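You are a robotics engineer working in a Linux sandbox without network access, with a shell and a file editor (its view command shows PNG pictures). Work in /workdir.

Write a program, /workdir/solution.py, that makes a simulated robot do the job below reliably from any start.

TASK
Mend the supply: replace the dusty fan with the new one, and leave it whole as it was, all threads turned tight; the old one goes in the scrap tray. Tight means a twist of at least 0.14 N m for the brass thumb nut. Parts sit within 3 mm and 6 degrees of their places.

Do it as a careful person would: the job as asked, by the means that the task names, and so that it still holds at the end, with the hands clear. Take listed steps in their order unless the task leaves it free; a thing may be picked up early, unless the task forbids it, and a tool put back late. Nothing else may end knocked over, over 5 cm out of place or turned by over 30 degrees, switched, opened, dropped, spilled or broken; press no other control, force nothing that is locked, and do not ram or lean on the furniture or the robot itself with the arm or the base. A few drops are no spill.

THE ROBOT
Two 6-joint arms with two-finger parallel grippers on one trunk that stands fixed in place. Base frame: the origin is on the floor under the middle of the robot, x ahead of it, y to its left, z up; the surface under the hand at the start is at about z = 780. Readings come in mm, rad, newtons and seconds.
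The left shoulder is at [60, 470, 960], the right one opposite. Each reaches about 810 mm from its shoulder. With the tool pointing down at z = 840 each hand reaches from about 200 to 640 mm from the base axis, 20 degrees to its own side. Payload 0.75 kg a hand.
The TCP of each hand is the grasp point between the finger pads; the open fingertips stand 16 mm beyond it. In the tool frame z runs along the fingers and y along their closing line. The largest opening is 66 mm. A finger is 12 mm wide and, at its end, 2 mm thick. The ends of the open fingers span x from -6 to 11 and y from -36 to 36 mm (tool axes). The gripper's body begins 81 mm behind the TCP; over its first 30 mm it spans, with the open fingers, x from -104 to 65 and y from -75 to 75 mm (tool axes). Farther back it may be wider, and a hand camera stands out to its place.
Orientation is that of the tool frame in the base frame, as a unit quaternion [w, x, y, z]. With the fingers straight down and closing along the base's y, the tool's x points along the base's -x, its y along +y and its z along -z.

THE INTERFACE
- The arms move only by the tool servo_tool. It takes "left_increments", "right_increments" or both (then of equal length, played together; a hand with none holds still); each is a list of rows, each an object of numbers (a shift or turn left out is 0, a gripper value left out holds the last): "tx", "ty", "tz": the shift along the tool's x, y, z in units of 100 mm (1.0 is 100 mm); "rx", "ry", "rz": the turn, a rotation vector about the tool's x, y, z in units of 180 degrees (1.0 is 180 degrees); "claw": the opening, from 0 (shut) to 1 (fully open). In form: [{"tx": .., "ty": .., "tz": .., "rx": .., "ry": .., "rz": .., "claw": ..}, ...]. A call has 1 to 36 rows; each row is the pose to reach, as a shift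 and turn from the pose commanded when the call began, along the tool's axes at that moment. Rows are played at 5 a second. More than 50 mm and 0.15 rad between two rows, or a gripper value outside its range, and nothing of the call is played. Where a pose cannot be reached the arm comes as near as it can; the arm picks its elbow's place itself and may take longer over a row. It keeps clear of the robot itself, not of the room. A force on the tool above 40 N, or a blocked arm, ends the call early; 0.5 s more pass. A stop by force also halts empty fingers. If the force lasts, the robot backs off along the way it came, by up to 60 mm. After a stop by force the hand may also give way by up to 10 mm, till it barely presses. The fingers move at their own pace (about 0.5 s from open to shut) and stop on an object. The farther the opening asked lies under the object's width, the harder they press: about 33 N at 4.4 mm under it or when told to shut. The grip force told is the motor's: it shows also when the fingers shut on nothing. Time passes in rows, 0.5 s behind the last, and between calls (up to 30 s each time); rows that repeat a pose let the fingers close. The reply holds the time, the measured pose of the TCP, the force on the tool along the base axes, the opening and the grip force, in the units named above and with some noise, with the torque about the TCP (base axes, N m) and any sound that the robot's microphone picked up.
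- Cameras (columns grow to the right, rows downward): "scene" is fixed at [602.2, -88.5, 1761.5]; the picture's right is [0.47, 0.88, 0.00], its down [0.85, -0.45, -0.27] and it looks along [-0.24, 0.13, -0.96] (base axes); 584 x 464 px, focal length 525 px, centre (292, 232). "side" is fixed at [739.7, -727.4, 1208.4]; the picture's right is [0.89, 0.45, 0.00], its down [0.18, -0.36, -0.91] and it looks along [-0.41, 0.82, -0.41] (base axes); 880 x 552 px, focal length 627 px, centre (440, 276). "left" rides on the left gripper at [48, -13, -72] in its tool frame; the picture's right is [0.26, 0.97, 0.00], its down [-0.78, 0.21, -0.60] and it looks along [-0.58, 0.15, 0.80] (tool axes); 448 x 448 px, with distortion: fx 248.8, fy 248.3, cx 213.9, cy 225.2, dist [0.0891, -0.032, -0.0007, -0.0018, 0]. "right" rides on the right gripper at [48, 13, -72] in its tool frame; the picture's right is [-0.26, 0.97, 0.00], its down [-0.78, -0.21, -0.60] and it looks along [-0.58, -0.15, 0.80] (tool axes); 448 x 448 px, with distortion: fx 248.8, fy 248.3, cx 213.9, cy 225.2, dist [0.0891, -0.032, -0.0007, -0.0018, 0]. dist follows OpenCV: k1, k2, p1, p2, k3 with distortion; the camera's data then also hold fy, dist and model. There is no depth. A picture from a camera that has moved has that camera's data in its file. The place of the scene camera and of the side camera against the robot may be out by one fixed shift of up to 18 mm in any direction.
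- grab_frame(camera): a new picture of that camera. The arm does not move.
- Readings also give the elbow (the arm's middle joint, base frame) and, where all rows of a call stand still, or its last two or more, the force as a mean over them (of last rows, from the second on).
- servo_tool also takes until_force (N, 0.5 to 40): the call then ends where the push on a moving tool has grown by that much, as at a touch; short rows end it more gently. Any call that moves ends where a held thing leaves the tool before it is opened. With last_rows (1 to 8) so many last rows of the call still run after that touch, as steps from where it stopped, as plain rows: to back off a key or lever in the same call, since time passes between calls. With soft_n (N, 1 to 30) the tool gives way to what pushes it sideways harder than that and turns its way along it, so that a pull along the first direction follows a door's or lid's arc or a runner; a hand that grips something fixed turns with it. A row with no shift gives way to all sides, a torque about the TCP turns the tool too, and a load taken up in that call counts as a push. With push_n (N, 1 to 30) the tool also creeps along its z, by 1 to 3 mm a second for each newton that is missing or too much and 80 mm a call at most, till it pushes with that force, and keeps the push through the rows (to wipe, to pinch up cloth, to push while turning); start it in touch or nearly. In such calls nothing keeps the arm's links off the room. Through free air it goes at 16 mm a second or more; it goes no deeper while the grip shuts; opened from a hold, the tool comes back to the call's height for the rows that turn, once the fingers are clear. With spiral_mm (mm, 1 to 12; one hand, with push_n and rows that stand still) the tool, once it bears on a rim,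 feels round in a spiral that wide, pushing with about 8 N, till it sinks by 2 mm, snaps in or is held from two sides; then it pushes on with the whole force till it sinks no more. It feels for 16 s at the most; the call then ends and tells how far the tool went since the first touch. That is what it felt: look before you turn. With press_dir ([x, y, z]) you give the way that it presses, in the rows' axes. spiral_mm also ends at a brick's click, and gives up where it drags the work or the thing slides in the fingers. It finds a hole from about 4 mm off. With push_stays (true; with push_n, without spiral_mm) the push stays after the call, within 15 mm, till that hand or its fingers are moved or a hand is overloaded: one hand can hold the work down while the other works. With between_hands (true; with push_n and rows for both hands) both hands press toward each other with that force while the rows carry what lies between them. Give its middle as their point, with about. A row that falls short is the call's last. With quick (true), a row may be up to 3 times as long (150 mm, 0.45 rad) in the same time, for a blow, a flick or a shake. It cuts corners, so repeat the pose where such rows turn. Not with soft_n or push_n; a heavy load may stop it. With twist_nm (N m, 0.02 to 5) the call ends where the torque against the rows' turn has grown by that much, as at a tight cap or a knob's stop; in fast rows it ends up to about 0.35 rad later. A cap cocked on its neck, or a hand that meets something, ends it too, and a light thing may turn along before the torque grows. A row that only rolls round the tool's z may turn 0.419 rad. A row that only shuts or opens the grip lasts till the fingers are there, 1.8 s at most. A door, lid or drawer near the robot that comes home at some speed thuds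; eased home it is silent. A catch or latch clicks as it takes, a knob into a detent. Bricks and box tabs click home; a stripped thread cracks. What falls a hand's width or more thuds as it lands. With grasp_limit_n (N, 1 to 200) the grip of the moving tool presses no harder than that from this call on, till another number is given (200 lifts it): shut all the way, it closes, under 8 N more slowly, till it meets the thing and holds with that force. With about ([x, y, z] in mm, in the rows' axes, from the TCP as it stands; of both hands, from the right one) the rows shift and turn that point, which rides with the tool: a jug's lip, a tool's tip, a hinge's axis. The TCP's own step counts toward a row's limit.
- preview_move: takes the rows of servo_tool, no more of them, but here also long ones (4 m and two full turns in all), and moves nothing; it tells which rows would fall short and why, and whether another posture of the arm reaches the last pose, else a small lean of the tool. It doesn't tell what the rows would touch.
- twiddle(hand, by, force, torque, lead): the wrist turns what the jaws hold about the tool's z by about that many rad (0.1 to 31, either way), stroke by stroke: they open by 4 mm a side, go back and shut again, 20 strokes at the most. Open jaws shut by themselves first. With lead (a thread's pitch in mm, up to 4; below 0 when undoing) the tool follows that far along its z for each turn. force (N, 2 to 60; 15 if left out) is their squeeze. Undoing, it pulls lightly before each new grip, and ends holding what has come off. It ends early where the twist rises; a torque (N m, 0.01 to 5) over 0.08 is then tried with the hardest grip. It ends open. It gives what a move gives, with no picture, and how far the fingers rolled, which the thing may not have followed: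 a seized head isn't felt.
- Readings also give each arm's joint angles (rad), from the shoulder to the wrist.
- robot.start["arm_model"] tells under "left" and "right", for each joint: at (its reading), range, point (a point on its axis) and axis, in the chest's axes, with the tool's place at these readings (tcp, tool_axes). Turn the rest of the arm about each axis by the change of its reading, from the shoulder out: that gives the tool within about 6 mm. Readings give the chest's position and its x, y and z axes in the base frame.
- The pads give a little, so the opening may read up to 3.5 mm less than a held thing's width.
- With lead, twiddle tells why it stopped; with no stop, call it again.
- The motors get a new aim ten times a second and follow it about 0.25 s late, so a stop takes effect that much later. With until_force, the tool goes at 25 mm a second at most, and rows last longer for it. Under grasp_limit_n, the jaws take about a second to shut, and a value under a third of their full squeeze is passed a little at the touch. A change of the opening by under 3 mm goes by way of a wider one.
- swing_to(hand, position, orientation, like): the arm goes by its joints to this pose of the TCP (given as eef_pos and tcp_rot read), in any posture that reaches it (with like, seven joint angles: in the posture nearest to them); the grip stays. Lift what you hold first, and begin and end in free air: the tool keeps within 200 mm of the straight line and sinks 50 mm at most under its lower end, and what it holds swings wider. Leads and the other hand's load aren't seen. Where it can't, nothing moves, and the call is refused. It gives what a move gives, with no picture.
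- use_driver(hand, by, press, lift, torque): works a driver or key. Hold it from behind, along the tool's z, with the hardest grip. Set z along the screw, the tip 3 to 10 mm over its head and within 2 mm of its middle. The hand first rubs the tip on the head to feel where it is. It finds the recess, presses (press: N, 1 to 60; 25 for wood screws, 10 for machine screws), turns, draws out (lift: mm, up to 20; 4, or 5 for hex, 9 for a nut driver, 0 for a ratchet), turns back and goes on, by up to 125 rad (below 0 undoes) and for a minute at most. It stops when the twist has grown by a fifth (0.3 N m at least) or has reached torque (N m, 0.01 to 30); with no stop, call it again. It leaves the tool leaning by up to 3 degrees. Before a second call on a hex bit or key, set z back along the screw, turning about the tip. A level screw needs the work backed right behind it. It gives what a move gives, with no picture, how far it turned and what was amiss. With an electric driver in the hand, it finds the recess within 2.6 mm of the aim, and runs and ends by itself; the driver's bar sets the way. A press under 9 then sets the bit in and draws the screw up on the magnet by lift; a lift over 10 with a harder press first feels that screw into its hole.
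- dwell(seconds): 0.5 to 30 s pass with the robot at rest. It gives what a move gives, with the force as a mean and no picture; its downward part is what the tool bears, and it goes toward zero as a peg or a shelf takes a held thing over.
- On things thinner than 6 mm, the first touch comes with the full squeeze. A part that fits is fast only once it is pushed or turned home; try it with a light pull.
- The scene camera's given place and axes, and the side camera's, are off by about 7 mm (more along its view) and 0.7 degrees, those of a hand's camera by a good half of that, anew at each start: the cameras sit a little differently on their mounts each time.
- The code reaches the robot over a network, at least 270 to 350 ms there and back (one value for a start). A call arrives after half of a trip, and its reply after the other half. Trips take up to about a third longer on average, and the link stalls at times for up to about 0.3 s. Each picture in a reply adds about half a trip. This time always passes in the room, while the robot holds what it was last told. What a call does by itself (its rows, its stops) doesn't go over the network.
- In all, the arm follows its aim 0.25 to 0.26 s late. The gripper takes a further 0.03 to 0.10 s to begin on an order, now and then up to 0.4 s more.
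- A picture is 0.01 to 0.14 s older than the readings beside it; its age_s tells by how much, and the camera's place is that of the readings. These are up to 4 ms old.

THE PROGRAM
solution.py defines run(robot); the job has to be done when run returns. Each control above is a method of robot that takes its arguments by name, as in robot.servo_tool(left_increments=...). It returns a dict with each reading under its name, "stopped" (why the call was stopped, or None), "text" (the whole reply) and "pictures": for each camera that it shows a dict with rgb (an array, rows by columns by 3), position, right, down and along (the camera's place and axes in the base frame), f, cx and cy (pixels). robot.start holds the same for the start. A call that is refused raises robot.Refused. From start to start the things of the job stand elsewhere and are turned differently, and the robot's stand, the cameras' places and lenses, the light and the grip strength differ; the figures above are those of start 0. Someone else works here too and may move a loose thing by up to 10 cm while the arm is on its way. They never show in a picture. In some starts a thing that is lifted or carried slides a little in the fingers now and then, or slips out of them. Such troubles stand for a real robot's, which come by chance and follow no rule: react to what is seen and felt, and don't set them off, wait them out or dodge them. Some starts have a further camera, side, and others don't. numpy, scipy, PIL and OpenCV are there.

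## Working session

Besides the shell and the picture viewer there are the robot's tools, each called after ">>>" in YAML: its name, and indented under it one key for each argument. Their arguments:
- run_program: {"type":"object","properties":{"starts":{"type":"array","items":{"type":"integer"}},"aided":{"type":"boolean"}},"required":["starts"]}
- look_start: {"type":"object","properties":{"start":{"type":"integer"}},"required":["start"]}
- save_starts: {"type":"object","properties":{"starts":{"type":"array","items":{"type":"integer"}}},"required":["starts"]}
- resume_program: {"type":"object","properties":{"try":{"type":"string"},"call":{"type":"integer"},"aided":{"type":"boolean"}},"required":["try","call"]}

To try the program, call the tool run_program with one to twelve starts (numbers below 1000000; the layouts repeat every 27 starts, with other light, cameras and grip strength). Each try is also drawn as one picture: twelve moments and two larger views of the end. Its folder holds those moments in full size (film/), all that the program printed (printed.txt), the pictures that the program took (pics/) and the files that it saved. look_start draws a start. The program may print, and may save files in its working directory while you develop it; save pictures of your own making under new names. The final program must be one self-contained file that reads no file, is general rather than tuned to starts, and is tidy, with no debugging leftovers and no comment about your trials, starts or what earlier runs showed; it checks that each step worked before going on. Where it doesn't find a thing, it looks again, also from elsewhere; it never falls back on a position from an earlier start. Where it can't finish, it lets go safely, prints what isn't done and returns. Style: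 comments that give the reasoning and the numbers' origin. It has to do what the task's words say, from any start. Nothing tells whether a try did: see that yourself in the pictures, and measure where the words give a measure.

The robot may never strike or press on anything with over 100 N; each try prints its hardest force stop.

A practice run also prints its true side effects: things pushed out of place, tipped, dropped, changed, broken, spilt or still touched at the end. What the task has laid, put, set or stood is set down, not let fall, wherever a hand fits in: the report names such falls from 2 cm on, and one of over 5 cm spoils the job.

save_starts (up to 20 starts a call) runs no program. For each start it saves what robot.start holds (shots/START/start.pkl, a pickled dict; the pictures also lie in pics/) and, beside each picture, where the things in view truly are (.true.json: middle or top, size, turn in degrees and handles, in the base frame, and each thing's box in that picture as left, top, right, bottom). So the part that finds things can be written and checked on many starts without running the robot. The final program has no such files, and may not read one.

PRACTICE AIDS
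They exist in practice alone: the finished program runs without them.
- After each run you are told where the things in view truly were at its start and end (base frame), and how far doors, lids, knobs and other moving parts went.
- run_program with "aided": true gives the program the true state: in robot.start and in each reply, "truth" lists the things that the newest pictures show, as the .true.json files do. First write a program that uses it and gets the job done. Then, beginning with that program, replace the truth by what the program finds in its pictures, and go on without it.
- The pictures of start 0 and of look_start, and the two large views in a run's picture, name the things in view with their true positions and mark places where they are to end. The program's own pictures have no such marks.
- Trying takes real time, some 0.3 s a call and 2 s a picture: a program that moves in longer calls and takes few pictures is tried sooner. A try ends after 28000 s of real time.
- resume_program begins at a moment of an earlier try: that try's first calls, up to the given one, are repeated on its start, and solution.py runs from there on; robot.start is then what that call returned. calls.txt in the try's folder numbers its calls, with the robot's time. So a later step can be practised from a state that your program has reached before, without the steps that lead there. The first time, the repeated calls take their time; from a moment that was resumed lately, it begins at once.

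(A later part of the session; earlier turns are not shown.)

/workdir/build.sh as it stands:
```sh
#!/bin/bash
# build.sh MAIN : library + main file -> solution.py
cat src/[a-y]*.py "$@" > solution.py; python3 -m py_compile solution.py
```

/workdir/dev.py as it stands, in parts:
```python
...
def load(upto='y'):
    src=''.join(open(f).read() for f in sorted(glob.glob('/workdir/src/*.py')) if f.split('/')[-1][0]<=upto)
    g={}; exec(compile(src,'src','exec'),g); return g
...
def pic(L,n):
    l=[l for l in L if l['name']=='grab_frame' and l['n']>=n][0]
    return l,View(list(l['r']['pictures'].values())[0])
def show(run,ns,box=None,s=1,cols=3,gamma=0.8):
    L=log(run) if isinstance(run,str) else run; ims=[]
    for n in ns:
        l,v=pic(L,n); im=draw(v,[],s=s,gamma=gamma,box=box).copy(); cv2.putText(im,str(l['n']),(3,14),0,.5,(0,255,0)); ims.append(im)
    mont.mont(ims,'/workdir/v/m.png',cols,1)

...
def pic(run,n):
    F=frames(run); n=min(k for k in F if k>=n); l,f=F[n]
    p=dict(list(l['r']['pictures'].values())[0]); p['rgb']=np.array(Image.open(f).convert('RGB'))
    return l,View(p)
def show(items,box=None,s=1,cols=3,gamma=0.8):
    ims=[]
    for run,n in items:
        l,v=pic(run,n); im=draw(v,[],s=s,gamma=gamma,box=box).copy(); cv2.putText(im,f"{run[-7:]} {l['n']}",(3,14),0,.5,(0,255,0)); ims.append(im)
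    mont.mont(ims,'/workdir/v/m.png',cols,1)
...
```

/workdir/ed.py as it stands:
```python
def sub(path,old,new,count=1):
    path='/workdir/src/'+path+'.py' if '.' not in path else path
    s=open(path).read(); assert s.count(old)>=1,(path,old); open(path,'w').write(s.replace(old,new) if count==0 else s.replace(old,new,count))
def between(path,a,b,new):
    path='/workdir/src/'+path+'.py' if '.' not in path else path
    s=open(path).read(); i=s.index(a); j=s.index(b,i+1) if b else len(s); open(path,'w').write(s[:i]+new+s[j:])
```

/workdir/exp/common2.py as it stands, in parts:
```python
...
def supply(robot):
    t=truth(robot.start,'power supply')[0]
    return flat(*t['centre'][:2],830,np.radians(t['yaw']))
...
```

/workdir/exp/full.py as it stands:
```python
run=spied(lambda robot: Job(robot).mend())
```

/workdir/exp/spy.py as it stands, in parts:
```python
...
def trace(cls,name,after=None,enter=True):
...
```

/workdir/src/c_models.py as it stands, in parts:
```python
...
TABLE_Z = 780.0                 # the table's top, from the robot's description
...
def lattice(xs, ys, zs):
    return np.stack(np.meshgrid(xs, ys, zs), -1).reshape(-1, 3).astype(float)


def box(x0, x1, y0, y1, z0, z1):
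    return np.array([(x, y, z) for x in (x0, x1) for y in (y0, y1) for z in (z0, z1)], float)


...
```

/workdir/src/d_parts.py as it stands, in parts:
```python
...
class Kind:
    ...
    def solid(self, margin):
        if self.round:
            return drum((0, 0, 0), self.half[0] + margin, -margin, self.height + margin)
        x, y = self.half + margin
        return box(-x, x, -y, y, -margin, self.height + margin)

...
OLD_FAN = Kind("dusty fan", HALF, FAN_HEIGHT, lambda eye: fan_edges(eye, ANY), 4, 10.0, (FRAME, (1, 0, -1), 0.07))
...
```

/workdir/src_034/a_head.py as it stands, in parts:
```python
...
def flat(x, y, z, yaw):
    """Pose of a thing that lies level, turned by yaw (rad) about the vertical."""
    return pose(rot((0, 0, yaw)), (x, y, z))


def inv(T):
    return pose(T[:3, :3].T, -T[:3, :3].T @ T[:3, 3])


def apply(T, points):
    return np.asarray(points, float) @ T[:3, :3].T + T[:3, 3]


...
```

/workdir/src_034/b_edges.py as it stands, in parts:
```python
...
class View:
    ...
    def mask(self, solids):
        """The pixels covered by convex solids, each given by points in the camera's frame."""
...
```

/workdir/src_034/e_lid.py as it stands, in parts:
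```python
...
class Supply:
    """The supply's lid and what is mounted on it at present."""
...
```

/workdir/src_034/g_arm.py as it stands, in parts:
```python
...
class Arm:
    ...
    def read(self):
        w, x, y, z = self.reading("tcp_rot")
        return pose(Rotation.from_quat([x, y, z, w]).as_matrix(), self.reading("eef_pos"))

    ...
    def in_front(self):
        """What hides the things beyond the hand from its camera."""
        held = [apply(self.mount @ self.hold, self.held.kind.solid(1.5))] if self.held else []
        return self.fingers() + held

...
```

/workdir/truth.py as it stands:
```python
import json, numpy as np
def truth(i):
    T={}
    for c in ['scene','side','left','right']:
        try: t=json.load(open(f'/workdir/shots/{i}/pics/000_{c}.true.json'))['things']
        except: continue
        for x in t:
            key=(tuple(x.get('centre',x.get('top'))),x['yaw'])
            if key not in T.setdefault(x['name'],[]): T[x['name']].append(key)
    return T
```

View /workdir/v/m.png

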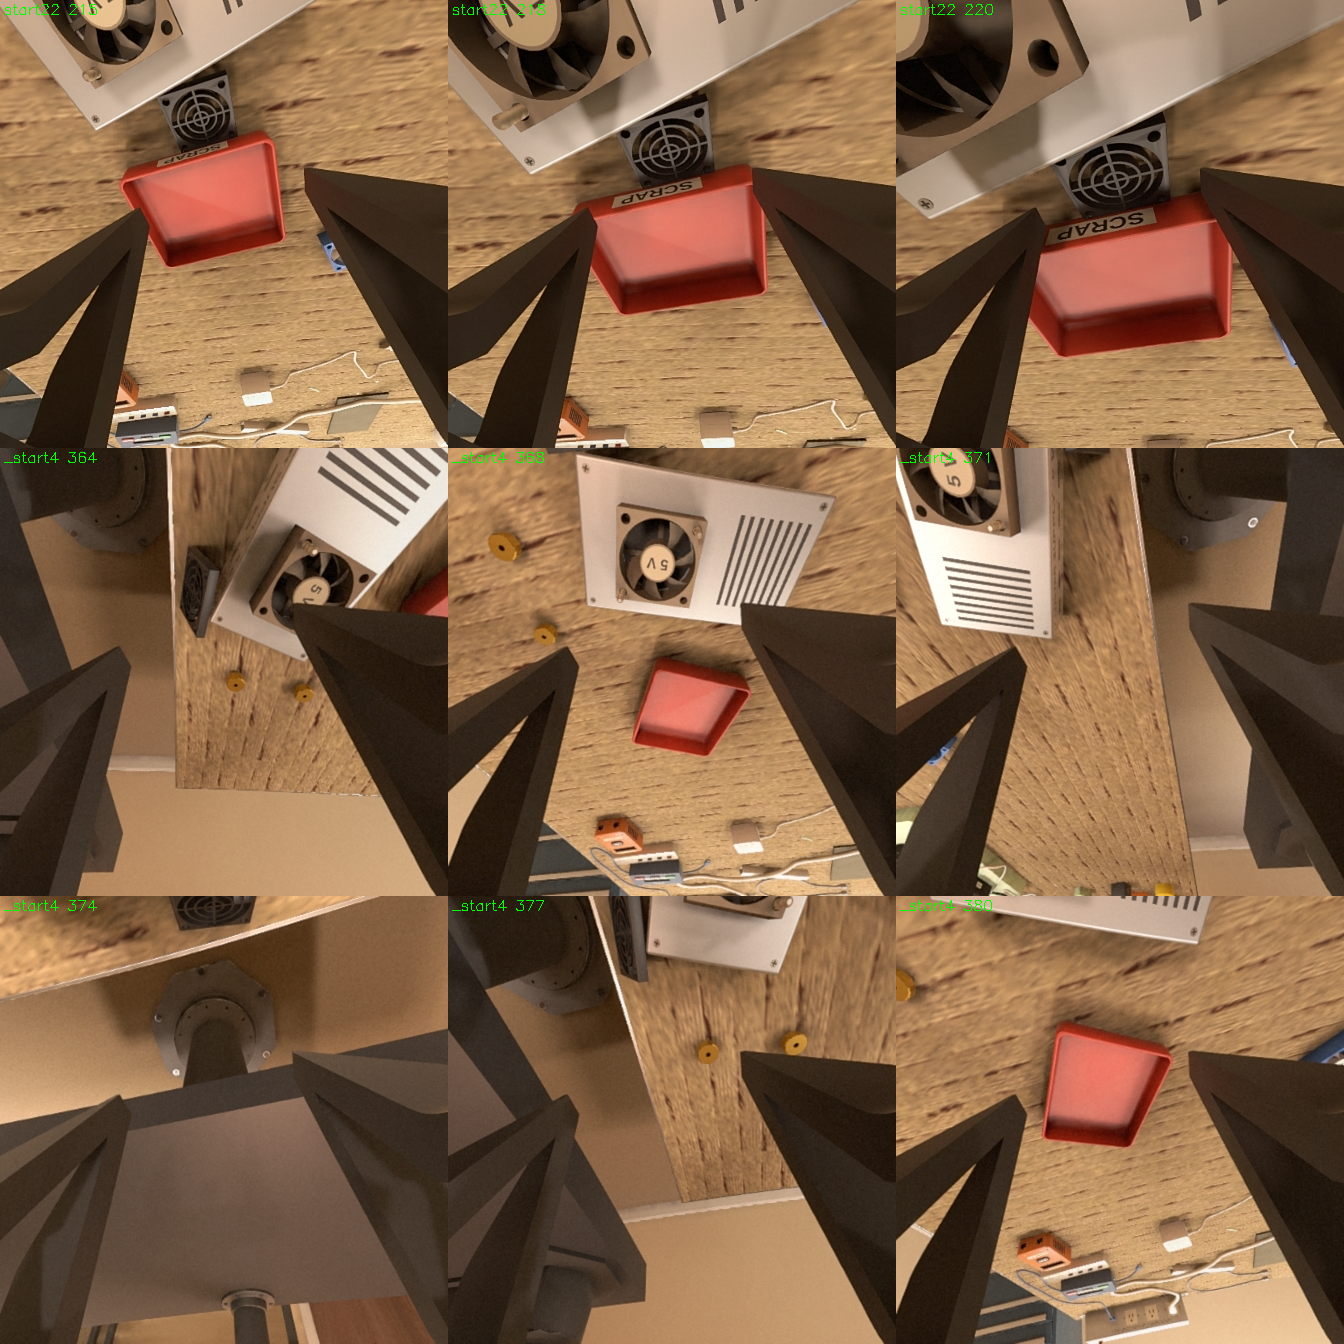

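```bash
cd /workdir && cat > p3.py <<'E'
from ed import sub
sub('e_lid','''    def edges_in(self, view, T, in_front):''','''    def solids_over(self, z):
        """As much of the case and the stack as rises over this height, and so can hide a thing."""
        z -= self.place[2, 3]
        solids = box(-77, 77, -45, 45, z, 0), box(-2, 52, -27, 27, max(z, 0), self.height)
        return [apply(self.place, solid) for solid in solids if solid[:, 2].max() > max(z, solid[:, 2].min()) + 3
                and solid[-1, 2] > z]

    def edges_in(self, view, T, in_front):''')
sub('e_lid','''        solids = box(-77, 77, -45, 45, z, 0), box(-2, 52, -27, 27, max(z, 0), self.height)
        return [apply(self.place, solid) for solid in solids if solid[:, 2].max() > max(z, solid[:, 2].min()) + 3
                and solid[-1, 2] > z]
''','''        slabs = (-77, 77, -45, 45, z, 0), (-2, 52, -27, 27, max(z, 0), self.height)
        return [apply(self.place, box(*slab)) for slab in slabs if slab[5] > slab[4] + 3]
''')
sub('i_hands','''        hidden = view.mask(arm.in_front())
        search''','''        higher = self.supply.solids_over(apply(place, part.kind.solid(0))[:, 2].max())
        hidden = view.mask(arm.in_front() + [apply(inv(arm.camera), solid) for solid in higher])
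        search''')
E
python3 p3.py; cat t91.py t92.py; python3 -c "
import pickle
A=pickle.load(open('askewnuts.pkl','rb')); print(len(A)); print(A[0] if not isinstance(A,dict) else list(A.items())[0])"
```

```text
from dev import *
cases=[]
for run in '013_start69 020_start0 020_start24 020_start6 021_start0 021_start12 021_start20 021_start41 021_start9 022_start116 022_start121 022_start122 022_start126 022_start127'.split():
    try: F=frames(run)
    except Exception as e: print(run,e); continue
    for n,(l,f) in F.items():
        side,p=list(l['r']['pictures'].items())[0]
        if side=='scene': continue
        for t in l['r'].get('truth',[]):
            if 'nut' in t['name'] and (t.get('tilt') or 0)>60 and 'centre' in t:
                C=pose(np.array([p['right'],p['down'],p['along']]).T,p['position']); q=apply(inv(C),t['centre'])
                if q[2]>0 and abs(q[0]/q[2])<.75 and -0.8<q[1]/q[2]<0.1 and norm(q)<260: cases.append(dict(run=run,n=n,t=t,C=C,q=q,side=side))
pickle.dump(cases,open('askewnuts.pkl','wb')); print(len(cases)); print(cases[0]['t'])
import collections
print(collections.Counter((c['run'],round(c['t']['tilt']/90)*90) for c in cases))
rng=np.random.default_rng(0); ims=[]
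groups=collections.defaultdict(list)
for c in cases: groups[(c['run'],round(c['t']['tilt']/90),round(c['t']['centre'][2]/10))].append(c)
for k,G in groups.items():
    for c in [G[i] for i in rng.permutation(len(G))[:3]]:
        v=pic(c['run'],c['n'])[1]; u=v.project(c['q']); im=(255*v.rgb[:,:,::-1]**0.8).astype('u1')
        r=int(26*250/norm(c['q'])); im=cv2.getRectSubPix(im,(2*r,2*r),tuple(map(float,u))); im=cv2.resize(im,(160,160),interpolation=cv2.INTER_CUBIC)
        cv2.putText(im,f"{c['run'][-3:]} {c['n']} t{c['t']['tilt']} d{norm(c['q']):.0f}",(2,12),0,.4,(0,255,0)); ims.append(im)
mont.mont(ims[:45],'v/m.png',9,1)
253
{'run': '013_start69', 'n': 81, 't': {'name': 'brass thumb nut', 'centre': [373.0, 138.0, 790.0], 'size': [20.0, 20.0, 14.0], 'yaw': -76.0, 'tilt': 90, 'foot_top_z': [780.0, 800.0]}, 'C': array([[-9.6810e-01, -1.9710e-01, -1.5490e-01,  4.4170e+02],
       [-2.5060e-01,  7.7350e-01,  5.8210e-01,  4.8600e+01],
       [ 5.2000e-03,  6.0240e-01, -7.9820e-01,  1.0154e+03],
       [ 0.0000e+00,  0.0000e+00,  0.0000e+00,  1.0000e+00]]), 'q': array([ 42.93275, -53.08929, 242.59565]), 'side': 'left'}cat: t92.py: No such file or directory
```

```bash
cd /workdir && python3 t91.py | tail -1
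```

```text
Counter({('022_start116', 90): 42, ('022_start121', 180): 36, ('022_start127', 90): 35, ('022_start122', 90): 33, ('021_start0', 180): 22, ('020_start24', 90): 20, ('013_start69', 90): 14, ('020_start0', 90): 12, ('020_start6', 180): 12, ('021_start12', 90): 12, ('021_start20', 180): 4, ('021_start41', 180): 4, ('021_start9', 180): 4, ('022_start126', 90): 3})
```

View /workdir/v/m.png

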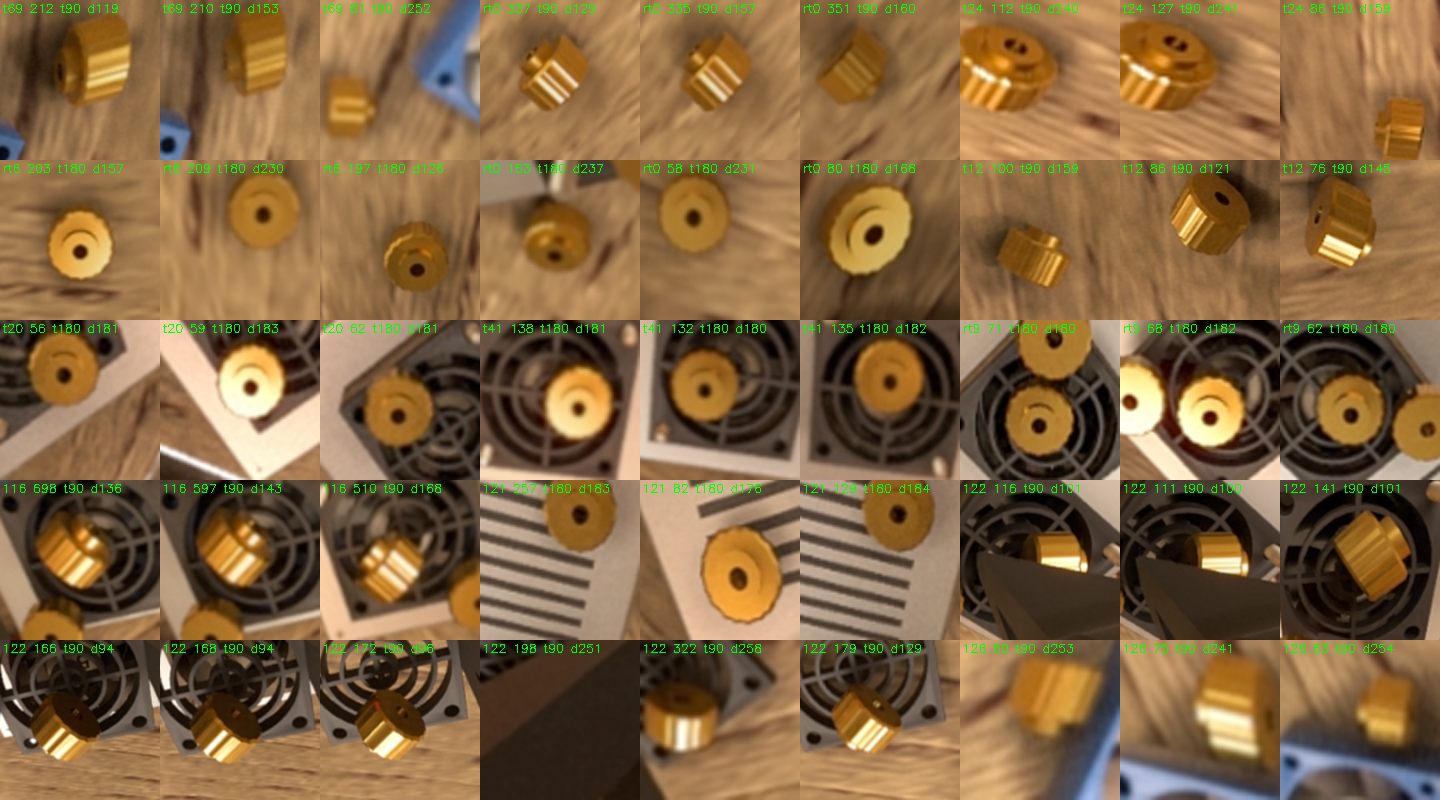

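```bash
cd /workdir && ./build.sh exp/spy.py exp/full.py && awk 'length>120' src/*.py | head; cat > summ.sh <<'E'
#!/bin/bash
# summary of the troubles in a run's traces
for d in runs/$1_*; do echo "== $d $(tail -1 $d/trace.txt | awk '{print $2}') $(grep -c . $d/printed.txt)"; grep -E "xx (see_part|see_supply|move|align|grip|tap|roll_to|twist|held_on_lid|fetch|thread_on|mount|tighten|set_down|lift_off|start_nut|push_back)|Traceback" $d/trace.txt | sed 's/   */ /g' | cut -c1-110 | head -${2:-6}; done
E
chmod +x summ.sh
```

```text
(no output)
```

>>> run_program:
  starts: [177,179,181,183,184,185,188,189,190,194,195,197]

```text
start 177: the program ran to its end; ended at 995 s after 542 calls; force stops 0; side effects: none; picture: runs/036_start177/film.png
truly, at the start (base frame, mm): power supply middle [382.0, -55.0, 822.0], turned -14.0 degrees; new fan middle [327.0, 103.0, 790.0], turned 166.0 degrees; fan guard middle [406.0, -61.0, 853.0], turned -14.0 degrees; brass thumb nut middle [382.0, -76.0, 864.0], turned -14.0 degrees; brass thumb nut middle [431.0, -46.0, 864.0], turned -14.0 degrees; dusty fan middle [406.0, -61.0, 840.0], turned -14.0 degrees; scrap top [355.0, -258.0, 784.0], turned -105.0 degrees; scrap tray middle [355.0, -258.0, 794.0], turned -105.0 degrees
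truly, at the end (base frame, mm): power supply middle [383.0, -63.0, 822.0], turned -20.0 degrees; new fan middle [406.0, -72.0, 840.0], turned -20.0 degrees; fan guard middle [406.0, -72.0, 853.0], turned -20.0 degrees; brass thumb nut middle [380.0, -84.0, 864.0], turned 57.0 degrees; brass thumb nut middle [432.0, -60.0, 864.0], turned 124.0 degrees; dusty fan middle [352.0, -259.0, 794.0], turned 75.0 degrees; scrap top [355.0, -258.0, 784.0], turned -105.0 degrees; scrap tray middle [355.0, -258.0, 794.0], turned -105.0 degrees
The supply is mended.

start 179: the program ran to its end; ended at 997 s after 512 calls; force stops 0; side effects: none; picture: runs/036_start179/film.png
truly, at the start (base frame, mm): power supply middle [498.0, -120.0, 822.0], turned -137.0 degrees; new fan middle [498.0, 56.0, 790.0], turned -30.0 degrees; fan guard middle [479.0, -137.0, 853.0], turned -137.0 degrees; brass thumb nut middle [480.0, -109.0, 864.0], turned -137.0 degrees; brass thumb nut middle [479.0, -166.0, 864.0], turned -137.0 degrees; dusty fan middle [479.0, -137.0, 840.0], turned -137.0 degrees; scrap top [429.0, -316.0, 784.0], turned -95.0 degrees; scrap tray middle [429.0, -316.0, 794.0], turned -95.0 degrees
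truly, at the end (base frame, mm): power supply middle [492.0, -123.0, 822.0], turned -135.0 degrees; new fan middle [474.0, -141.0, 840.0], turned -135.0 degrees; fan guard middle [474.0, -141.0, 853.0], turned -135.0 degrees; brass thumb nut middle [474.0, -113.0, 864.0], turned -16.0 degrees; brass thumb nut middle [474.0, -169.0, 864.0], turned 77.0 degrees; dusty fan middle [428.0, -316.0, 794.0], turned 85.0 degrees; scrap top [429.0, -316.0, 784.0], turned -95.0 degrees; scrap tray middle [429.0, -316.0, 794.0], turned -95.0 degrees
truly, parts that move: test key slides from 0 (shut) to 2 (open) mm: -0 at the start, -0 to -0 on the way, -0 at the end
The supply is mended.

start 181: the program ran to its end; ended at 926 s after 503 calls; force stops 0; side effects: none; picture: runs/036_start181/film.png
truly, at the start (base frame, mm): power supply middle [440.0, -107.0, 822.0], turned -56.0 degrees; new fan middle [477.0, 167.0, 790.0], turned -139.0 degrees; fan guard middle [454.0, -127.0, 853.0], turned -56.0 degrees; brass thumb nut middle [426.0, -122.0, 864.0], turned -56.0 degrees; brass thumb nut middle [482.0, -133.0, 864.0], turned -56.0 degrees; dusty fan middle [454.0, -127.0, 840.0], turned -56.0 degrees; scrap top [646.0, -79.0, 784.0], turned 49.0 degrees; scrap tray middle [646.0, -79.0, 794.0], turned 49.0 degrees
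truly, at the end (base frame, mm): power supply middle [438.0, -112.0, 822.0], turned -61.0 degrees; new fan middle [449.0, -133.0, 840.0], turned -60.0 degrees; fan guard middle [449.0, -134.0, 853.0], turned -60.0 degrees; brass thumb nut middle [423.0, -126.0, 864.0], turned 63.0 degrees; brass thumb nut middle [477.0, -141.0, 864.0], turned -127.0 degrees; dusty fan middle [648.0, -78.0, 794.0], turned 49.0 degrees; scrap top [646.0, -79.0, 784.0], turned 49.0 degrees
truly, parts that move: test key slides from 0 (shut) to 2 (open) mm: -0 at the start, -0 to -0 on the way, -0 at the end
The supply is mended.

start 183: the program ran to its end; ended at 895 s after 452 calls; force stops 0; side effects: none; picture: runs/036_start183/film.png
truly, at the start (base frame, mm): power supply middle [412.0, 66.0, 822.0], turned -138.0 degrees; new fan middle [502.0, 297.0, 790.0], turned -175.0 degrees; fan guard middle [394.0, 50.0, 853.0], turned -138.0 degrees; brass thumb nut middle [395.0, 78.0, 864.0], turned -138.0 degrees; brass thumb nut middle [392.0, 22.0, 864.0], turned -138.0 degrees; dusty fan middle [394.0, 50.0, 840.0], turned -138.0 degrees; scrap top [421.0, -167.0, 784.0], turned -77.0 degrees; scrap tray middle [421.0, -167.0, 794.0], turned -77.0 degrees
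truly, at the end (base frame, mm): power supply middle [407.0, 69.0, 822.0], turned -141.0 degrees; new fan middle [388.0, 52.0, 840.0], turned -141.0 degrees; fan guard middle [388.0, 53.0, 853.0], turned -141.0 degrees; brass thumb nut middle [391.0, 81.0, 864.0], turned 83.0 degrees; brass thumb nut middle [384.0, 25.0, 864.0], turned 68.0 degrees; dusty fan middle [418.0, -162.0, 794.0], turned 103.0 degrees; scrap top [421.0, -167.0, 784.0], turned -77.0 degrees; scrap tray middle [421.0, -167.0, 794.0], turned -77.0 degrees
The supply is mended.

start 184: the program ran to its end; ended at 1034 s after 547 calls; force stops 0; side effects: none; picture: runs/036_start184/film.png
truly, at the start (base frame, mm): power supply middle [344.0, -24.0, 822.0], turned -67.0 degrees; new fan middle [566.0, 144.0, 790.0], turned -153.0 degrees; fan guard middle [354.0, -47.0, 853.0], turned -67.0 degrees; brass thumb nut middle [328.0, -36.0, 864.0], turned -67.0 degrees; brass thumb nut middle [380.0, -58.0, 864.0], turned -67.0 degrees; dusty fan middle [354.0, -47.0, 840.0], turned -67.0 degrees; scrap top [497.0, -9.0, 784.0], turned -78.0 degrees; scrap tray middle [497.0, -9.0, 794.0], turned -78.0 degrees
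truly, at the end (base frame, mm): power supply middle [342.0, -29.0, 822.0], turned -68.0 degrees; new fan middle [352.0, -52.0, 840.0], turned -68.0 degrees; fan guard middle [352.0, -52.0, 853.0], turned -68.0 degrees; brass thumb nut middle [325.0, -41.0, 864.0], turned 152.0 degrees; brass thumb nut middle [377.0, -63.0, 864.0], turned 153.0 degrees; dusty fan middle [501.0, -13.0, 794.0], turned 148.0 degrees; scrap top [497.0, -9.0, 784.0], turned -78.0 degrees
truly, parts that move: test key slides from 0 (shut) to 2 (open) mm: -0 at the start, -0 to -0 on the way, -0 at the end
The supply is mended.

start 185: the program ran to its end; ended at 1088 s after 584 calls; force stops 0; side effects: none; picture: runs/036_start185/film.png
truly, at the start (base frame, mm): power supply middle [406.0, -12.0, 822.0], turned -156.0 degrees; new fan middle [374.0, 299.0, 790.0], turned 115.0 degrees; fan guard middle [383.0, -22.0, 853.0], turned -156.0 degrees; brass thumb nut middle [394.0, 4.0, 864.0], turned -156.0 degrees; brass thumb nut middle [373.0, -48.0, 864.0], turned -156.0 degrees; dusty fan middle [383.0, -22.0, 840.0], turned -156.0 degrees; scrap top [436.0, -190.0, 784.0], turned -123.0 degrees; scrap tray middle [436.0, -190.0, 794.0], turned -123.0 degrees
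truly, at the end (base frame, mm): power supply middle [392.0, -25.0, 822.0], turned -153.0 degrees; new fan middle [369.0, -36.0, 840.0], turned -153.0 degrees; fan guard middle [369.0, -36.0, 853.0], turned -153.0 degrees; brass thumb nut middle [379.0, -10.0, 864.0], turned -113.0 degrees; brass thumb nut middle [361.0, -64.0, 864.0], turned -29.0 degrees; dusty fan middle [437.0, -191.0, 794.0], turned 57.0 degrees; scrap top [436.0, -190.0, 784.0], turned -123.0 degrees; scrap tray middle [436.0, -190.0, 794.0], turned -123.0 degrees
truly, parts that move: test key slides from 0 (shut) to 2 (open) mm: -0 at the start, -0 to -0 on the way, -0 at the end; node 4 power button slides from 0 (shut) to 1 (open) mm: -0 at the start, -0 to -0 on the way, -0 at the end
The supply is mended.

start 188: the program ran to its end; ended at 1088 s after 577 calls; force stops 0; side effects: none; picture: runs/036_start188/film.png
truly, at the start (base frame, mm): power supply middle [448.0, 96.0, 822.0], turned -106.0 degrees; new fan middle [463.0, 232.0, 790.0], turned 49.0 degrees; fan guard middle [441.0, 72.0, 853.0], turned -106.0 degrees; brass thumb nut middle [427.0, 97.0, 864.0], turned -106.0 degrees; brass thumb nut middle [454.0, 48.0, 864.0], turned -106.0 degrees; dusty fan middle [441.0, 72.0, 840.0], turned -106.0 degrees; scrap top [482.0, -126.0, 784.0], turned -120.0 degrees; scrap tray middle [482.0, -126.0, 794.0], turned -120.0 degrees
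truly, at the end (base frame, mm): power supply middle [434.0, 100.0, 822.0], turned -109.0 degrees; new fan middle [426.0, 77.0, 840.0], turned -109.0 degrees; fan guard middle [426.0, 77.0, 853.0], turned -109.0 degrees; brass thumb nut middle [414.0, 102.0, 864.0], turned 108.0 degrees; brass thumb nut middle [438.0, 51.0, 864.0], turned -159.0 degrees; dusty fan middle [481.0, -127.0, 794.0], turned 150.0 degrees; scrap top [482.0, -126.0, 784.0], turned -120.0 degrees; scrap tray middle [482.0, -126.0, 794.0], turned -120.0 degrees
truly, parts that move: node 4 power button slides from 0 (shut) to 1 (open) mm: -0 at the start, -0 to -0 on the way, -0 at the end
The supply is mended.

start 189: the program ran to its end; ended at 938 s after 505 calls; force stops 0; side effects: none; picture: runs/036_start189/film.png
truly, at the start (base frame, mm): power supply middle [368.0, -54.0, 822.0], turned -134.0 degrees; new fan middle [567.0, 233.0, 790.0], turned -159.0 degrees; fan guard middle [351.0, -71.0, 853.0], turned -134.0 degrees; brass thumb nut middle [350.0, -43.0, 864.0], turned -134.0 degrees; brass thumb nut middle [351.0, -100.0, 864.0], turned -134.0 degrees; dusty fan middle [351.0, -71.0, 840.0], turned -134.0 degrees; scrap top [492.0, -252.0, 784.0], turned -71.0 degrees; scrap tray middle [492.0, -252.0, 794.0], turned -71.0 degrees
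truly, at the end (base frame, mm): power supply middle [365.0, -55.0, 822.0], turned -133.0 degrees; new fan middle [348.0, -73.0, 840.0], turned -133.0 degrees; fan guard middle [348.0, -73.0, 853.0], turned -133.0 degrees; brass thumb nut middle [347.0, -45.0, 864.0], turned -97.0 degrees; brass thumb nut middle [349.0, -102.0, 864.0], turned 83.0 degrees; dusty fan middle [492.0, -254.0, 794.0], turned 110.0 degrees; scrap top [492.0, -252.0, 784.0], turned -71.0 degrees; scrap tray middle [492.0, -252.0, 794.0], turned -71.0 degrees
truly, parts that move: test key slides from 0 (shut) to 2 (open) mm: -0 at the start, -0 to -0 on the way, -0 at the end
The supply is mended.

start 190: the program ran to its end; ended at 1187 s after 730 calls; force stops 0; side effects: none; picture: runs/036_start190/film.png
truly, at the start (base frame, mm): power supply middle [464.0, -31.0, 822.0], turned -135.0 degrees; new fan middle [420.0, 131.0, 790.0], turned 144.0 degrees; fan guard middle [446.0, -49.0, 853.0], turned -135.0 degrees; brass thumb nut middle [446.0, -20.0, 864.0], turned -135.0 degrees; brass thumb nut middle [446.0, -77.0, 864.0], turned -135.0 degrees; dusty fan middle [446.0, -49.0, 840.0], turned -135.0 degrees; scrap top [369.0, -222.0, 784.0], turned -57.0 degrees; scrap tray middle [369.0, -222.0, 794.0], turned -57.0 degrees
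truly, at the end (base frame, mm): power supply middle [459.0, -43.0, 822.0], turned -136.0 degrees; new fan middle [440.0, -60.0, 840.0], turned -135.0 degrees; fan guard middle [440.0, -60.0, 853.0], turned -136.0 degrees; brass thumb nut middle [441.0, -32.0, 864.0], turned -13.0 degrees; brass thumb nut middle [441.0, -88.0, 864.0], turned 3.0 degrees; dusty fan middle [370.0, -224.0, 794.0], turned -147.0 degrees; scrap top [370.0, -222.0, 784.0], turned -57.0 degrees; scrap tray middle [370.0, -222.0, 794.0], turned -57.0 degrees
truly, parts that move: test key slides from 0 (shut) to 2 (open) mm: -0 at the start, -0 to -0 on the way, -0 at the end
The supply is mended.

start 194: the program ran to its end; ended at 1120 s after 593 calls; force stops 0; side effects: none; picture: runs/036_start194/film.png
truly, at the start (base frame, mm): power supply middle [460.0, -15.0, 822.0], turned -110.0 degrees; new fan middle [452.0, 153.0, 790.0], turned 128.0 degrees; fan guard middle [452.0, -39.0, 853.0], turned -110.0 degrees; brass thumb nut middle [440.0, -13.0, 864.0], turned -110.0 degrees; brass thumb nut middle [464.0, -64.0, 864.0], turned -110.0 degrees; dusty fan middle [452.0, -39.0, 840.0], turned -110.0 degrees; scrap top [488.0, -216.0, 784.0], turned -107.0 degrees; scrap tray middle [488.0, -216.0, 794.0], turned -107.0 degrees
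truly, at the end (base frame, mm): power supply middle [451.0, -25.0, 822.0], turned -110.0 degrees; new fan middle [443.0, -48.0, 840.0], turned -110.0 degrees; fan guard middle [444.0, -48.0, 853.0], turned -110.0 degrees; brass thumb nut middle [431.0, -23.0, 864.0], turned 73.0 degrees; brass thumb nut middle [455.0, -74.0, 864.0], turned 11.0 degrees; dusty fan middle [488.0, -216.0, 794.0], turned 73.0 degrees; scrap top [488.0, -216.0, 784.0], turned -107.0 degrees; scrap tray middle [488.0, -216.0, 794.0], turned -107.0 degrees
truly, parts that move: test key slides from 0 (shut) to 2 (open) mm: -0 at the start, -0 to -0 on the way, -0 at the end
Trouble at 'put on the far nut': the thumb nut is not to be seen.
The supply is mended.

start 195: the program ran to its end; ended at 1105 s after 618 calls; force stops 0; side effects: none; picture: runs/036_start195/film.png
truly, at the start (base frame, mm): power supply middle [383.0, 95.0, 822.0], turned -71.0 degrees; new fan middle [511.0, 208.0, 790.0], turned -1.0 degrees; fan guard middle [391.0, 71.0, 853.0], turned -71.0 degrees; brass thumb nut middle [366.0, 83.0, 864.0], turned -71.0 degrees; brass thumb nut middle [417.0, 59.0, 864.0], turned -71.0 degrees; dusty fan middle [391.0, 71.0, 840.0], turned -71.0 degrees; scrap top [541.0, -140.0, 784.0], turned 26.0 degrees; scrap tray middle [541.0, -140.0, 794.0], turned 26.0 degrees
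truly, at the end (base frame, mm): power supply middle [384.0, 96.0, 822.0], turned -70.0 degrees; new fan middle [394.0, 73.0, 840.0], turned -70.0 degrees; fan guard middle [394.0, 73.0, 853.0], turned -69.0 degrees; brass thumb nut middle [367.0, 85.0, 864.0], turned 65.0 degrees; brass thumb nut middle [419.0, 61.0, 864.0], turned 68.0 degrees; dusty fan middle [542.0, -141.0, 794.0], turned -155.0 degrees; scrap top [541.0, -140.0, 784.0], turned 26.0 degrees; scrap tray middle [541.0, -140.0, 794.0], turned 26.0 degrees
truly, parts that move: node 4 power button slides from 0 (shut) to 1 (open) mm: -0 at the start, -0 to -0 on the way, -0 at the end; test key slides from 0 (shut) to 2 (open) mm: -0 at the start, -0 to -0 on the way, -0 at the end
The supply is mended.

start 197: the program ran to its end; ended at 945 s after 508 calls; force stops 0; side effects: none; picture: runs/036_start197/film.png
truly, at the start (base frame, mm): power supply middle [476.0, -70.0, 822.0], turned -112.0 degrees; new fan middle [541.0, 159.0, 790.0], turned -41.0 degrees; fan guard middle [467.0, -93.0, 853.0], turned -112.0 degrees; brass thumb nut middle [456.0, -67.0, 864.0], turned -112.0 degrees; brass thumb nut middle [478.0, -119.0, 864.0], turned -112.0 degrees; dusty fan middle [467.0, -93.0, 840.0], turned -112.0 degrees; scrap top [504.0, -255.0, 784.0], turned -73.0 degrees; scrap tray middle [504.0, -255.0, 794.0], turned -73.0 degrees
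truly, at the end (base frame, mm): power supply middle [470.0, -72.0, 822.0], turned -110.0 degrees; new fan middle [461.0, -95.0, 840.0], turned -110.0 degrees; fan guard middle [461.0, -94.0, 853.0], turned -110.0 degrees; brass thumb nut middle [450.0, -69.0, 864.0], turned 97.0 degrees; brass thumb nut middle [474.0, -121.0, 864.0], turned 101.0 degrees; dusty fan middle [500.0, -255.0, 794.0], turned -162.0 degrees; scrap top [504.0, -255.0, 784.0], turned -73.0 degrees; scrap tray middle [504.0, -255.0, 794.0], turned -73.0 degrees
truly, parts that move: test key slides from 0 (shut) to 2 (open) mm: -0 at the start, -0 to -0 on the way, -0 at the end; node 4 power button slides from 0 (shut) to 1 (open) mm: -0 at the start, -0 to -0 on the way, -0 at the end
The supply is mended.
```

```bash
cd /workdir; cp -r src src_036; ./summ.sh 036; cat > nm.py <<'E'
import sys,glob,re,collections
for d in sorted(glob.glob(f'runs/{sys.argv[1]}_*')):
    T=open(d+'/trace.txt').read().split('\n'); out=[]; run=0; runs=[]; taps=[]; 
    for i,l in enumerate(T):
        w=l.split()[2:]
        if not w: continue
        if w[0]=='correct': run+=1
        if w[0]=='aligned' or w[:2]==['xx','align']: runs.append(run); run=0
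        if w[0]=='thread_on': taps.append(0)
        if w[0]=='aligned' and taps and 'on lid' in T[i-1]: taps[-1]+=1
    lid=sorted(float(m) for l in T for m in re.findall(r' lid (\d\.\d\d) tcp',l))
    part=sorted((float(m[1]),m[0]) for l in T for m in re.findall(r' part ([a-z ]+) (\d\.\d\d) at',l))
    held=sorted(float(m) for l in T for m in re.findall(r' held (\d\.\d\d)',l))
    print(d[5:],'corr',sorted(runs)[-4:],'thread',taps,'lid',lid[:2],'part',part[:2],'held',held[:2])
E
python3 nm.py 036
```

```text
== runs/036_start177 995.0 1
== runs/036_start179 996.6 1
== runs/036_start181 926.3 1
== runs/036_start183 894.5 1
== runs/036_start184 1034.3 1
== runs/036_start185 1087.6 1
== runs/036_start188 1087.9 1
 302 571.6 xx see_part the guard is not to be seen
 305 576.9 xx see_part the guard is not to be seen
 307 580.1 xx see_part the guard is not to be seen
 310 586.3 xx see_part the guard is not to be seen
== runs/036_start189 937.5 1
== runs/036_start190 1186.6 1
== runs/036_start194 1120.2 2
 445 813.5 xx see_part the thumb nut is not to be seen
 445 813.5 xx align the thumb nut is not to be seen
 445 813.5 xx fetch the thumb nut is not to be seen
== runs/036_start195 1104.5 1
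== runs/036_start197 944.6 1
036_start177 corr [5, 5, 6, 8] thread [2, 1, 1, 1] lid [0.86, 0.88] part [(0.83, 'new fan'), (0.83, 'thumb nut')] held [0.87, 0.89]
036_start179 corr [5, 5, 5, 6] thread [1, 1, 3, 1] lid [0.84, 0.85] part [(0.8, 'new fan'), (0.83, 'dusty fan')] held [0.84, 0.85]
036_start181 corr [3, 4, 5, 6] thread [1, 1, 2, 1] lid [0.87, 0.89] part [(0.51, 'dusty fan'), (0.56, 'dusty fan')] held [0.81, 0.82]
036_start183 corr [3, 3, 5, 5] thread [1, 1, 1, 1] lid [0.91, 0.93] part [(0.83, 'new fan'), (0.85, 'thumb nut')] held [0.8, 0.82]
036_start184 corr [3, 7, 7, 8] thread [1, 1, 1, 1] lid [0.86, 0.86] part [(0.32, 'thumb nut'), (0.82, 'thumb nut')] held [0.76, 0.81]
036_start185 corr [7, 9, 9, 10] thread [1, 2, 2, 1] lid [0.74, 0.77] part [(0.72, 'thumb nut'), (0.85, 'thumb nut')] held [0.82, 0.85]
036_start188 corr [5, 6, 6, 7] thread [1, 1, 2, 1] lid [0.88, 0.89] part [(0.19, 'thumb nut'), (0.81, 'new fan')] held [0.69, 0.74]
036_start189 corr [3, 3, 5, 14] thread [1, 1, 1, 1] lid [0.83, 0.84] part [(0.34, 'thumb nut'), (0.85, 'thumb nut')] held [0.86, 0.87]
036_start190 corr [6, 7, 7, 10] thread [2, 1, 6, 5] lid [0.85, 0.9] part [(0.75, 'thumb nut'), (0.87, 'guard')] held [0.87, 0.88]
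036_start194 corr [5, 5, 5, 9] thread [1, 1, 1, 1, 1] lid [0.86, 0.87] part [(0.16, 'thumb nut'), (0.81, 'thumb nut')] held [0.81, 0.84]
036_start195 corr [4, 4, 7, 10] thread [1, 1, 3, 1, 5] lid [0.82, 0.84] part [(0.82, 'dusty fan'), (0.88, 'dusty fan')] held [0.86, 0.87]
036_start197 corr [4, 4, 6, 9] thread [1, 1, 1, 1] lid [0.85, 0.89] part [(0.85, 'thumb nut'), (0.91, 'thumb nut')] held [0.87, 0.87]
```

```bash
cd /workdir && awk '$1>=296 && $1<=322' runs/036_start188/trace.txt | cut -c1-150 | sed 's/   */ /g' | head -24; echo; awk '$1>=432 && $1<=456' runs/036_start194/trace.txt | cut -c1-150 | sed 's/   */ /g'; cat > t104.py <<'E'
from dev import *
show([('036_start188',n) for n in (302,305,307)]+[('036_start194',n) for n in (441,443,445)],s=1,cols=3)
E
python3 t104.py
```

```text
 296 559.2 move l [423. 77. 880.] miss [-0.9 0.6 -0.7 0.1 0.1 -0.1] slack 46 lead [-37 -8]
 297 559.2 lid 0.89 tcp [25.5 -0.7 50.1] tilt 5.3 at [431. 101.] -111 err [-0.6 2.1 1. ]
 297 559.2 label [0.94 0.02 0.41 0.09]
 297 559.2 sits True 0.88 [-0.36 -0.19 0.12 -0.41 0.83 0.19]
 297 559.2 mount guard
 297 559.2 make_ready guard 8.0 
 297 559.2 fetch guard 
 297 559.2 find L guard [594. 332.7 912. ]
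 298 563.9 move l [422. 78. 920.] miss [-1.4 1.1 -1.5 0. 0.2 -0. ] slack 37 lead [-39 -9]
 300 569.9 move l [594. 333. 920.] miss [-0.4 1.3 0.8 0.2 0. 0.2] slack 35 lead [-38 -8]
 301 571.6 move l [594. 333. 912.] miss [-1. 1.1 -0.9 -0.1 0.1 -0.3] slack 39 lead [-39 -9]
 302 571.6 xx see_part the guard is not to be seen
 303 574.6 move l [593. 334. 920.] miss [-1.8 0.4 -0.1 -0.1 0.1 0. ] slack 38 lead [-39 -10]
 304 576.9 move l [593. 333. 945.] miss [-0.6 0.3 2.6 0.2 -0.1 -0.2] slack 29 lead [-37 -7]
 305 576.9 xx see_part the guard is not to be seen
 306 580.1 move l [663. 333. 945.] miss [ -1.4 0.6 -1.2 -3.2 -13.7 -0. ] slack 14 lead [-38 -8]
 307 580.1 xx see_part the guard is not to be seen
 309 586.3 move l [593. 403. 945.] miss [-1.3 1.8 -3.3 0.1 0.2 0.2] slack 43 lead [-41 -10]
 310 586.3 xx see_part the guard is not to be seen
 312 593.7 move l [523. 333. 945.] miss [-0.5 0.8 2.5 -0.3 -0.3 -0.1] slack 93 lead [-38 -8]
 313 593.7 part guard 0.87 at [591.1 336.6 780. ] -111 tilt 0 tcp [ 27. -63.2 165.2] err [-2.9 2.2 0.9] []
 315 600.2 move l [592. 336. 920.] miss [-0.6 -0.1 1. -0.2 -0. 0.2] slack 37 lead [-37 -7]
 316 602.7 move l [592. 336. 862.] miss [-0.8 1.8 0.2 0.1 0.1 0.4] slack 51 lead [-37 -7]
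 317 602.7 part guard 0.82 at [594.5 333.5 780. ] -111 tilt 0 tcp [-3.1 -4.6 84.6] err [-0.5 2.2 -0.6] []

 432 794.0 correct [ 0.2 -0.7 -2.7 -1.1 2.1 0. ]
 433 794.0 lid 0.95 tcp [46.5 19.6 47.9] tilt 1.7 at [447. -43.] -112 err [-0. -0.1 -1.5]
 434 796.3 correct [ 1. 1.2 -0.6 -0.8 1.5 0. ]
 435 796.3 lid 0.97 tcp [45.5 20.6 48.1] tilt 2.0 at [447. -43.] -112 err [-0.2 -0.1 -1.3]
 435 796.3 aligned
 435 796.3 put_on_nut 0.0
 435 796.3 draw_near 
 435 796.3 make_ready thumb nut 0.0 
 435 796.3 fetch thumb nut 
 435 796.3 find R thumb nut [ 339.8 -151.9 913.5]
 436 799.2 move r [449. -93. 920.] miss [ 0.6 0.5 -1.7 0.1 0. -0.1] slack 43 lead [-39 -9]
 438 804.1 move r [ 340. -152. 920.] miss [ 1.5 2.5 5.1 1. -0.6 -0.2] slack 148 lead [-32 -4]
 439 805.9 move r [ 340. -152. 914.] miss [ 0.5 1.9 0.8 0.3 -0.2 0.1] slack 150 lead [-32 -3]
 440 805.9 part thumb nut 1.00 at [ 342.3 -152. 780. ] -149 tilt 0 tcp [ 0.6 -2.8 134.3] err [-0.2 -0.1 -1.3] []
 441 808.2 move r [ 342. -151. 920.] miss [-0.7 -0.2 0.7 0. -0.3 0.4] slack 148 lead [-31 -2]
 442 810.5 move r [ 342. -151. 864.] miss [ 1.1 0.4 0.2 -0.1 0.2 -0.4] slack 162 lead [-31 -2]
 443 810.5 part thumb nut 0.16 at [ 341.2 -150.2 780. ] -149 tilt 0 tcp [-1.1 1.3 83.7] err [-0.2 -0.1 -1.3] []
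 443 810.5 close_in R 
 444 813.5 move r [ 341. -149. 826.] miss [ 0.4 0.7 0.9 0.1 -0.2 0.1] slack 170 lead [-31 -2]
 445 813.5 xx see_part the thumb nut is not to be seen
 445 813.5 xx align the thumb nut is not to be seen
 445 813.5 xx close_in the thumb nut is not to be seen
 445 813.5 xx fetch the thumb nut is not to be seen
 445 813.5 xx make_ready the thumb nut is not to be seen
 445 813.5 xx put_on_nut the thumb nut is not to be seen
 445 813.5 clear_hands 
 446 817.3 move r [ 341. -149. 920.] miss [-1.6 0.1 -0.1 -0.1 0.2 0.2] slack 146 lead [-31 -2]
 446 817.3 visit_supply R 66.0
 448 822.8 move r [443. -54. 922.] miss [ 0.7 -0.6 -0.4 -0.4 -0. -0.2] slack 13 lead [-31 -3]
 449 822.8 lid 0.97 tcp [12.6 1.1 90.9] tilt 0.5 at [447. -43.] -112 err [-0.9 0.4 -1.2]
 449 822.8 put_on_nut 0.0
 449 822.8 draw_near 
 449 822.8 make_ready thumb nut 0.0 
 449 822.8 fetch thumb nut 
 449 822.8 find R thumb nut [ 341.7 -151.1 913.5]
 450 826.4 move r [ 342. -151. 920.] miss [ 1.5 0.9 1.4 0.3 -0.1 0.1] slack 146 lead [-30 -1]
 451 828.1 move r [ 342. -151. 914.] miss [ 1. 0.3 -0.1 -0.2 -0. -0.1] slack 148 lead [-30 -2]
 452 828.1 part thumb nut 0.90 at [ 348.1 -223.4 780. ] -149 tilt 0 tcp [-32.3 -65.2 133.4] err [-0.9 0.4 -1.2] []
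 453 831.2 move r [ 349. -224. 920.] miss [ 1.4 0. 1.9 0.1 -0.3 -0.1] slack 189 lead [-28 -1]
 454 833.8 move r [ 349. -224. 864.] miss [ 0.3 1.4 0.7 0.1 -0.1 0.3] slack 208 lead [-28 0]
 455 833.8 part thumb nut 0.90 at [ 350.1 -222.9 780. ] -149 tilt 0 tcp [ 0.9 -0.6 84.2] err [-0.9 0.4 -1.2] []
 456 836.9 move r [ 349. -223. 920.] miss [-0.6 0. -0.3 -0. 0. 0.1] slack 190 lead [-29 -1]
```

View /workdir/v/m.png

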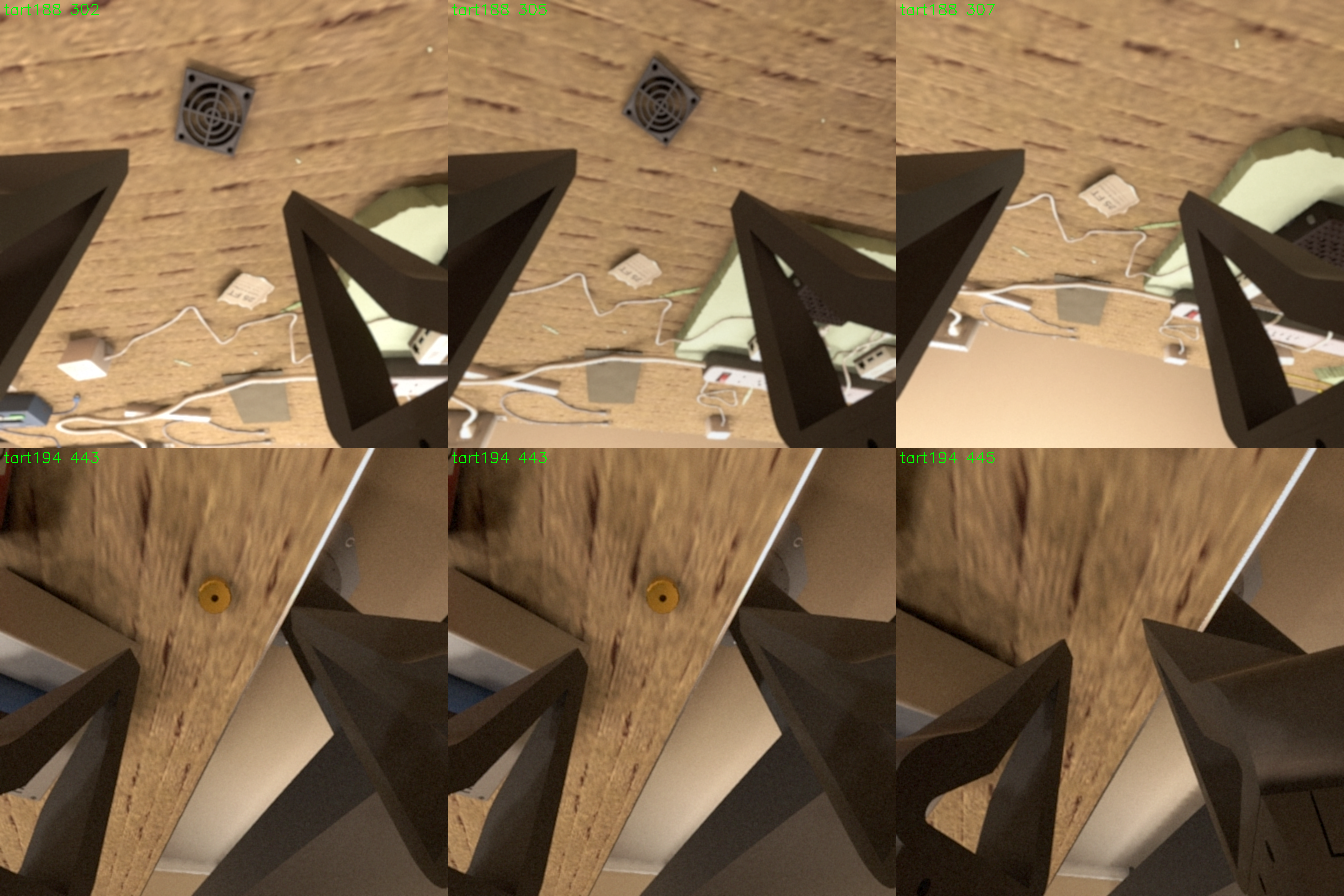

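```bash
cd /workdir && cat > p4.py <<'E'
from ed import sub,between
between('e_lid','    def solids_over','    def edges_in','''    def solids_over(self, z, camera):
        """As much of the case and the stack as rises over this height, and so can hide a thing; as
        points in the camera's frame, without those behind it."""
        z -= self.place[2, 3]
        slabs = (-77, 77, 45, z, 0), (-2, 52, 27, max(z, 0), self.height)
        solids = [apply(inv(camera) @ self.place, lattice(np.linspace(x0, x1, 9), np.linspace(-y, y, 7), [z0, z1]))
                  for x0, x1, y, z0, z1 in slabs if z1 > z0 + 3]
        return [solid[solid[:, 2] > 10] for solid in solids if solid[:, 2].max() > 10]

''')
sub('i_hands','''        higher = self.supply.solids_over(apply(place, part.kind.solid(0))[:, 2].max())
        hidden = view.mask(arm.in_front() + [apply(inv(arm.camera), solid) for solid in higher])
''','''        hidden = view.mask(arm.in_front() + self.supply.solids_over(part.kind.top_at(place), arm.camera))
''')
sub('d_parts','''    def has_its_colour(''','''    def top_at(self, place):
        return apply(place, self.solid(0))[:, 2].max()

    def has_its_colour(''')
sub('h_bench','''        return apply(self.place, self.kind.solid(0))[:, 2].max() > TABLE_Z + self.kind.height + 10''','''        return self.kind.top_at(self.place) > TABLE_Z + self.kind.height + 10''')
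E
cat > t105.py <<'E'
from dev import *
import sys
ims=[]
for run,n,sup,g in (('036_start188',302,(431,101,-111),(594,333,780,-111)),('036_start188',305,(431,101,-111),(594,333,780,-111)),('035_start22',220,(339,-15,-63),(412,-2,788,17))):
    l,v=pic(run,n); S=Supply(); S.place=flat(sup[0],sup[1],830,np.radians(sup[2])); S.parts=[OLD_FAN]
    try: solids=S.solids_over(800,v.given)
    except TypeError: solids=[apply(inv(v.given),s) for s in S.solids_over(800)]
    m=v.mask(solids); print(run,n,m.mean().round(2))
E
python3 t105.py; python3 p4.py; python3 t105.py
```

```text
036_start188 302 0.0
036_start188 305 0.0
035_start22 220 0.24
036_start188 302 0.0
036_start188 305 0.0
035_start22 220 0.25
```

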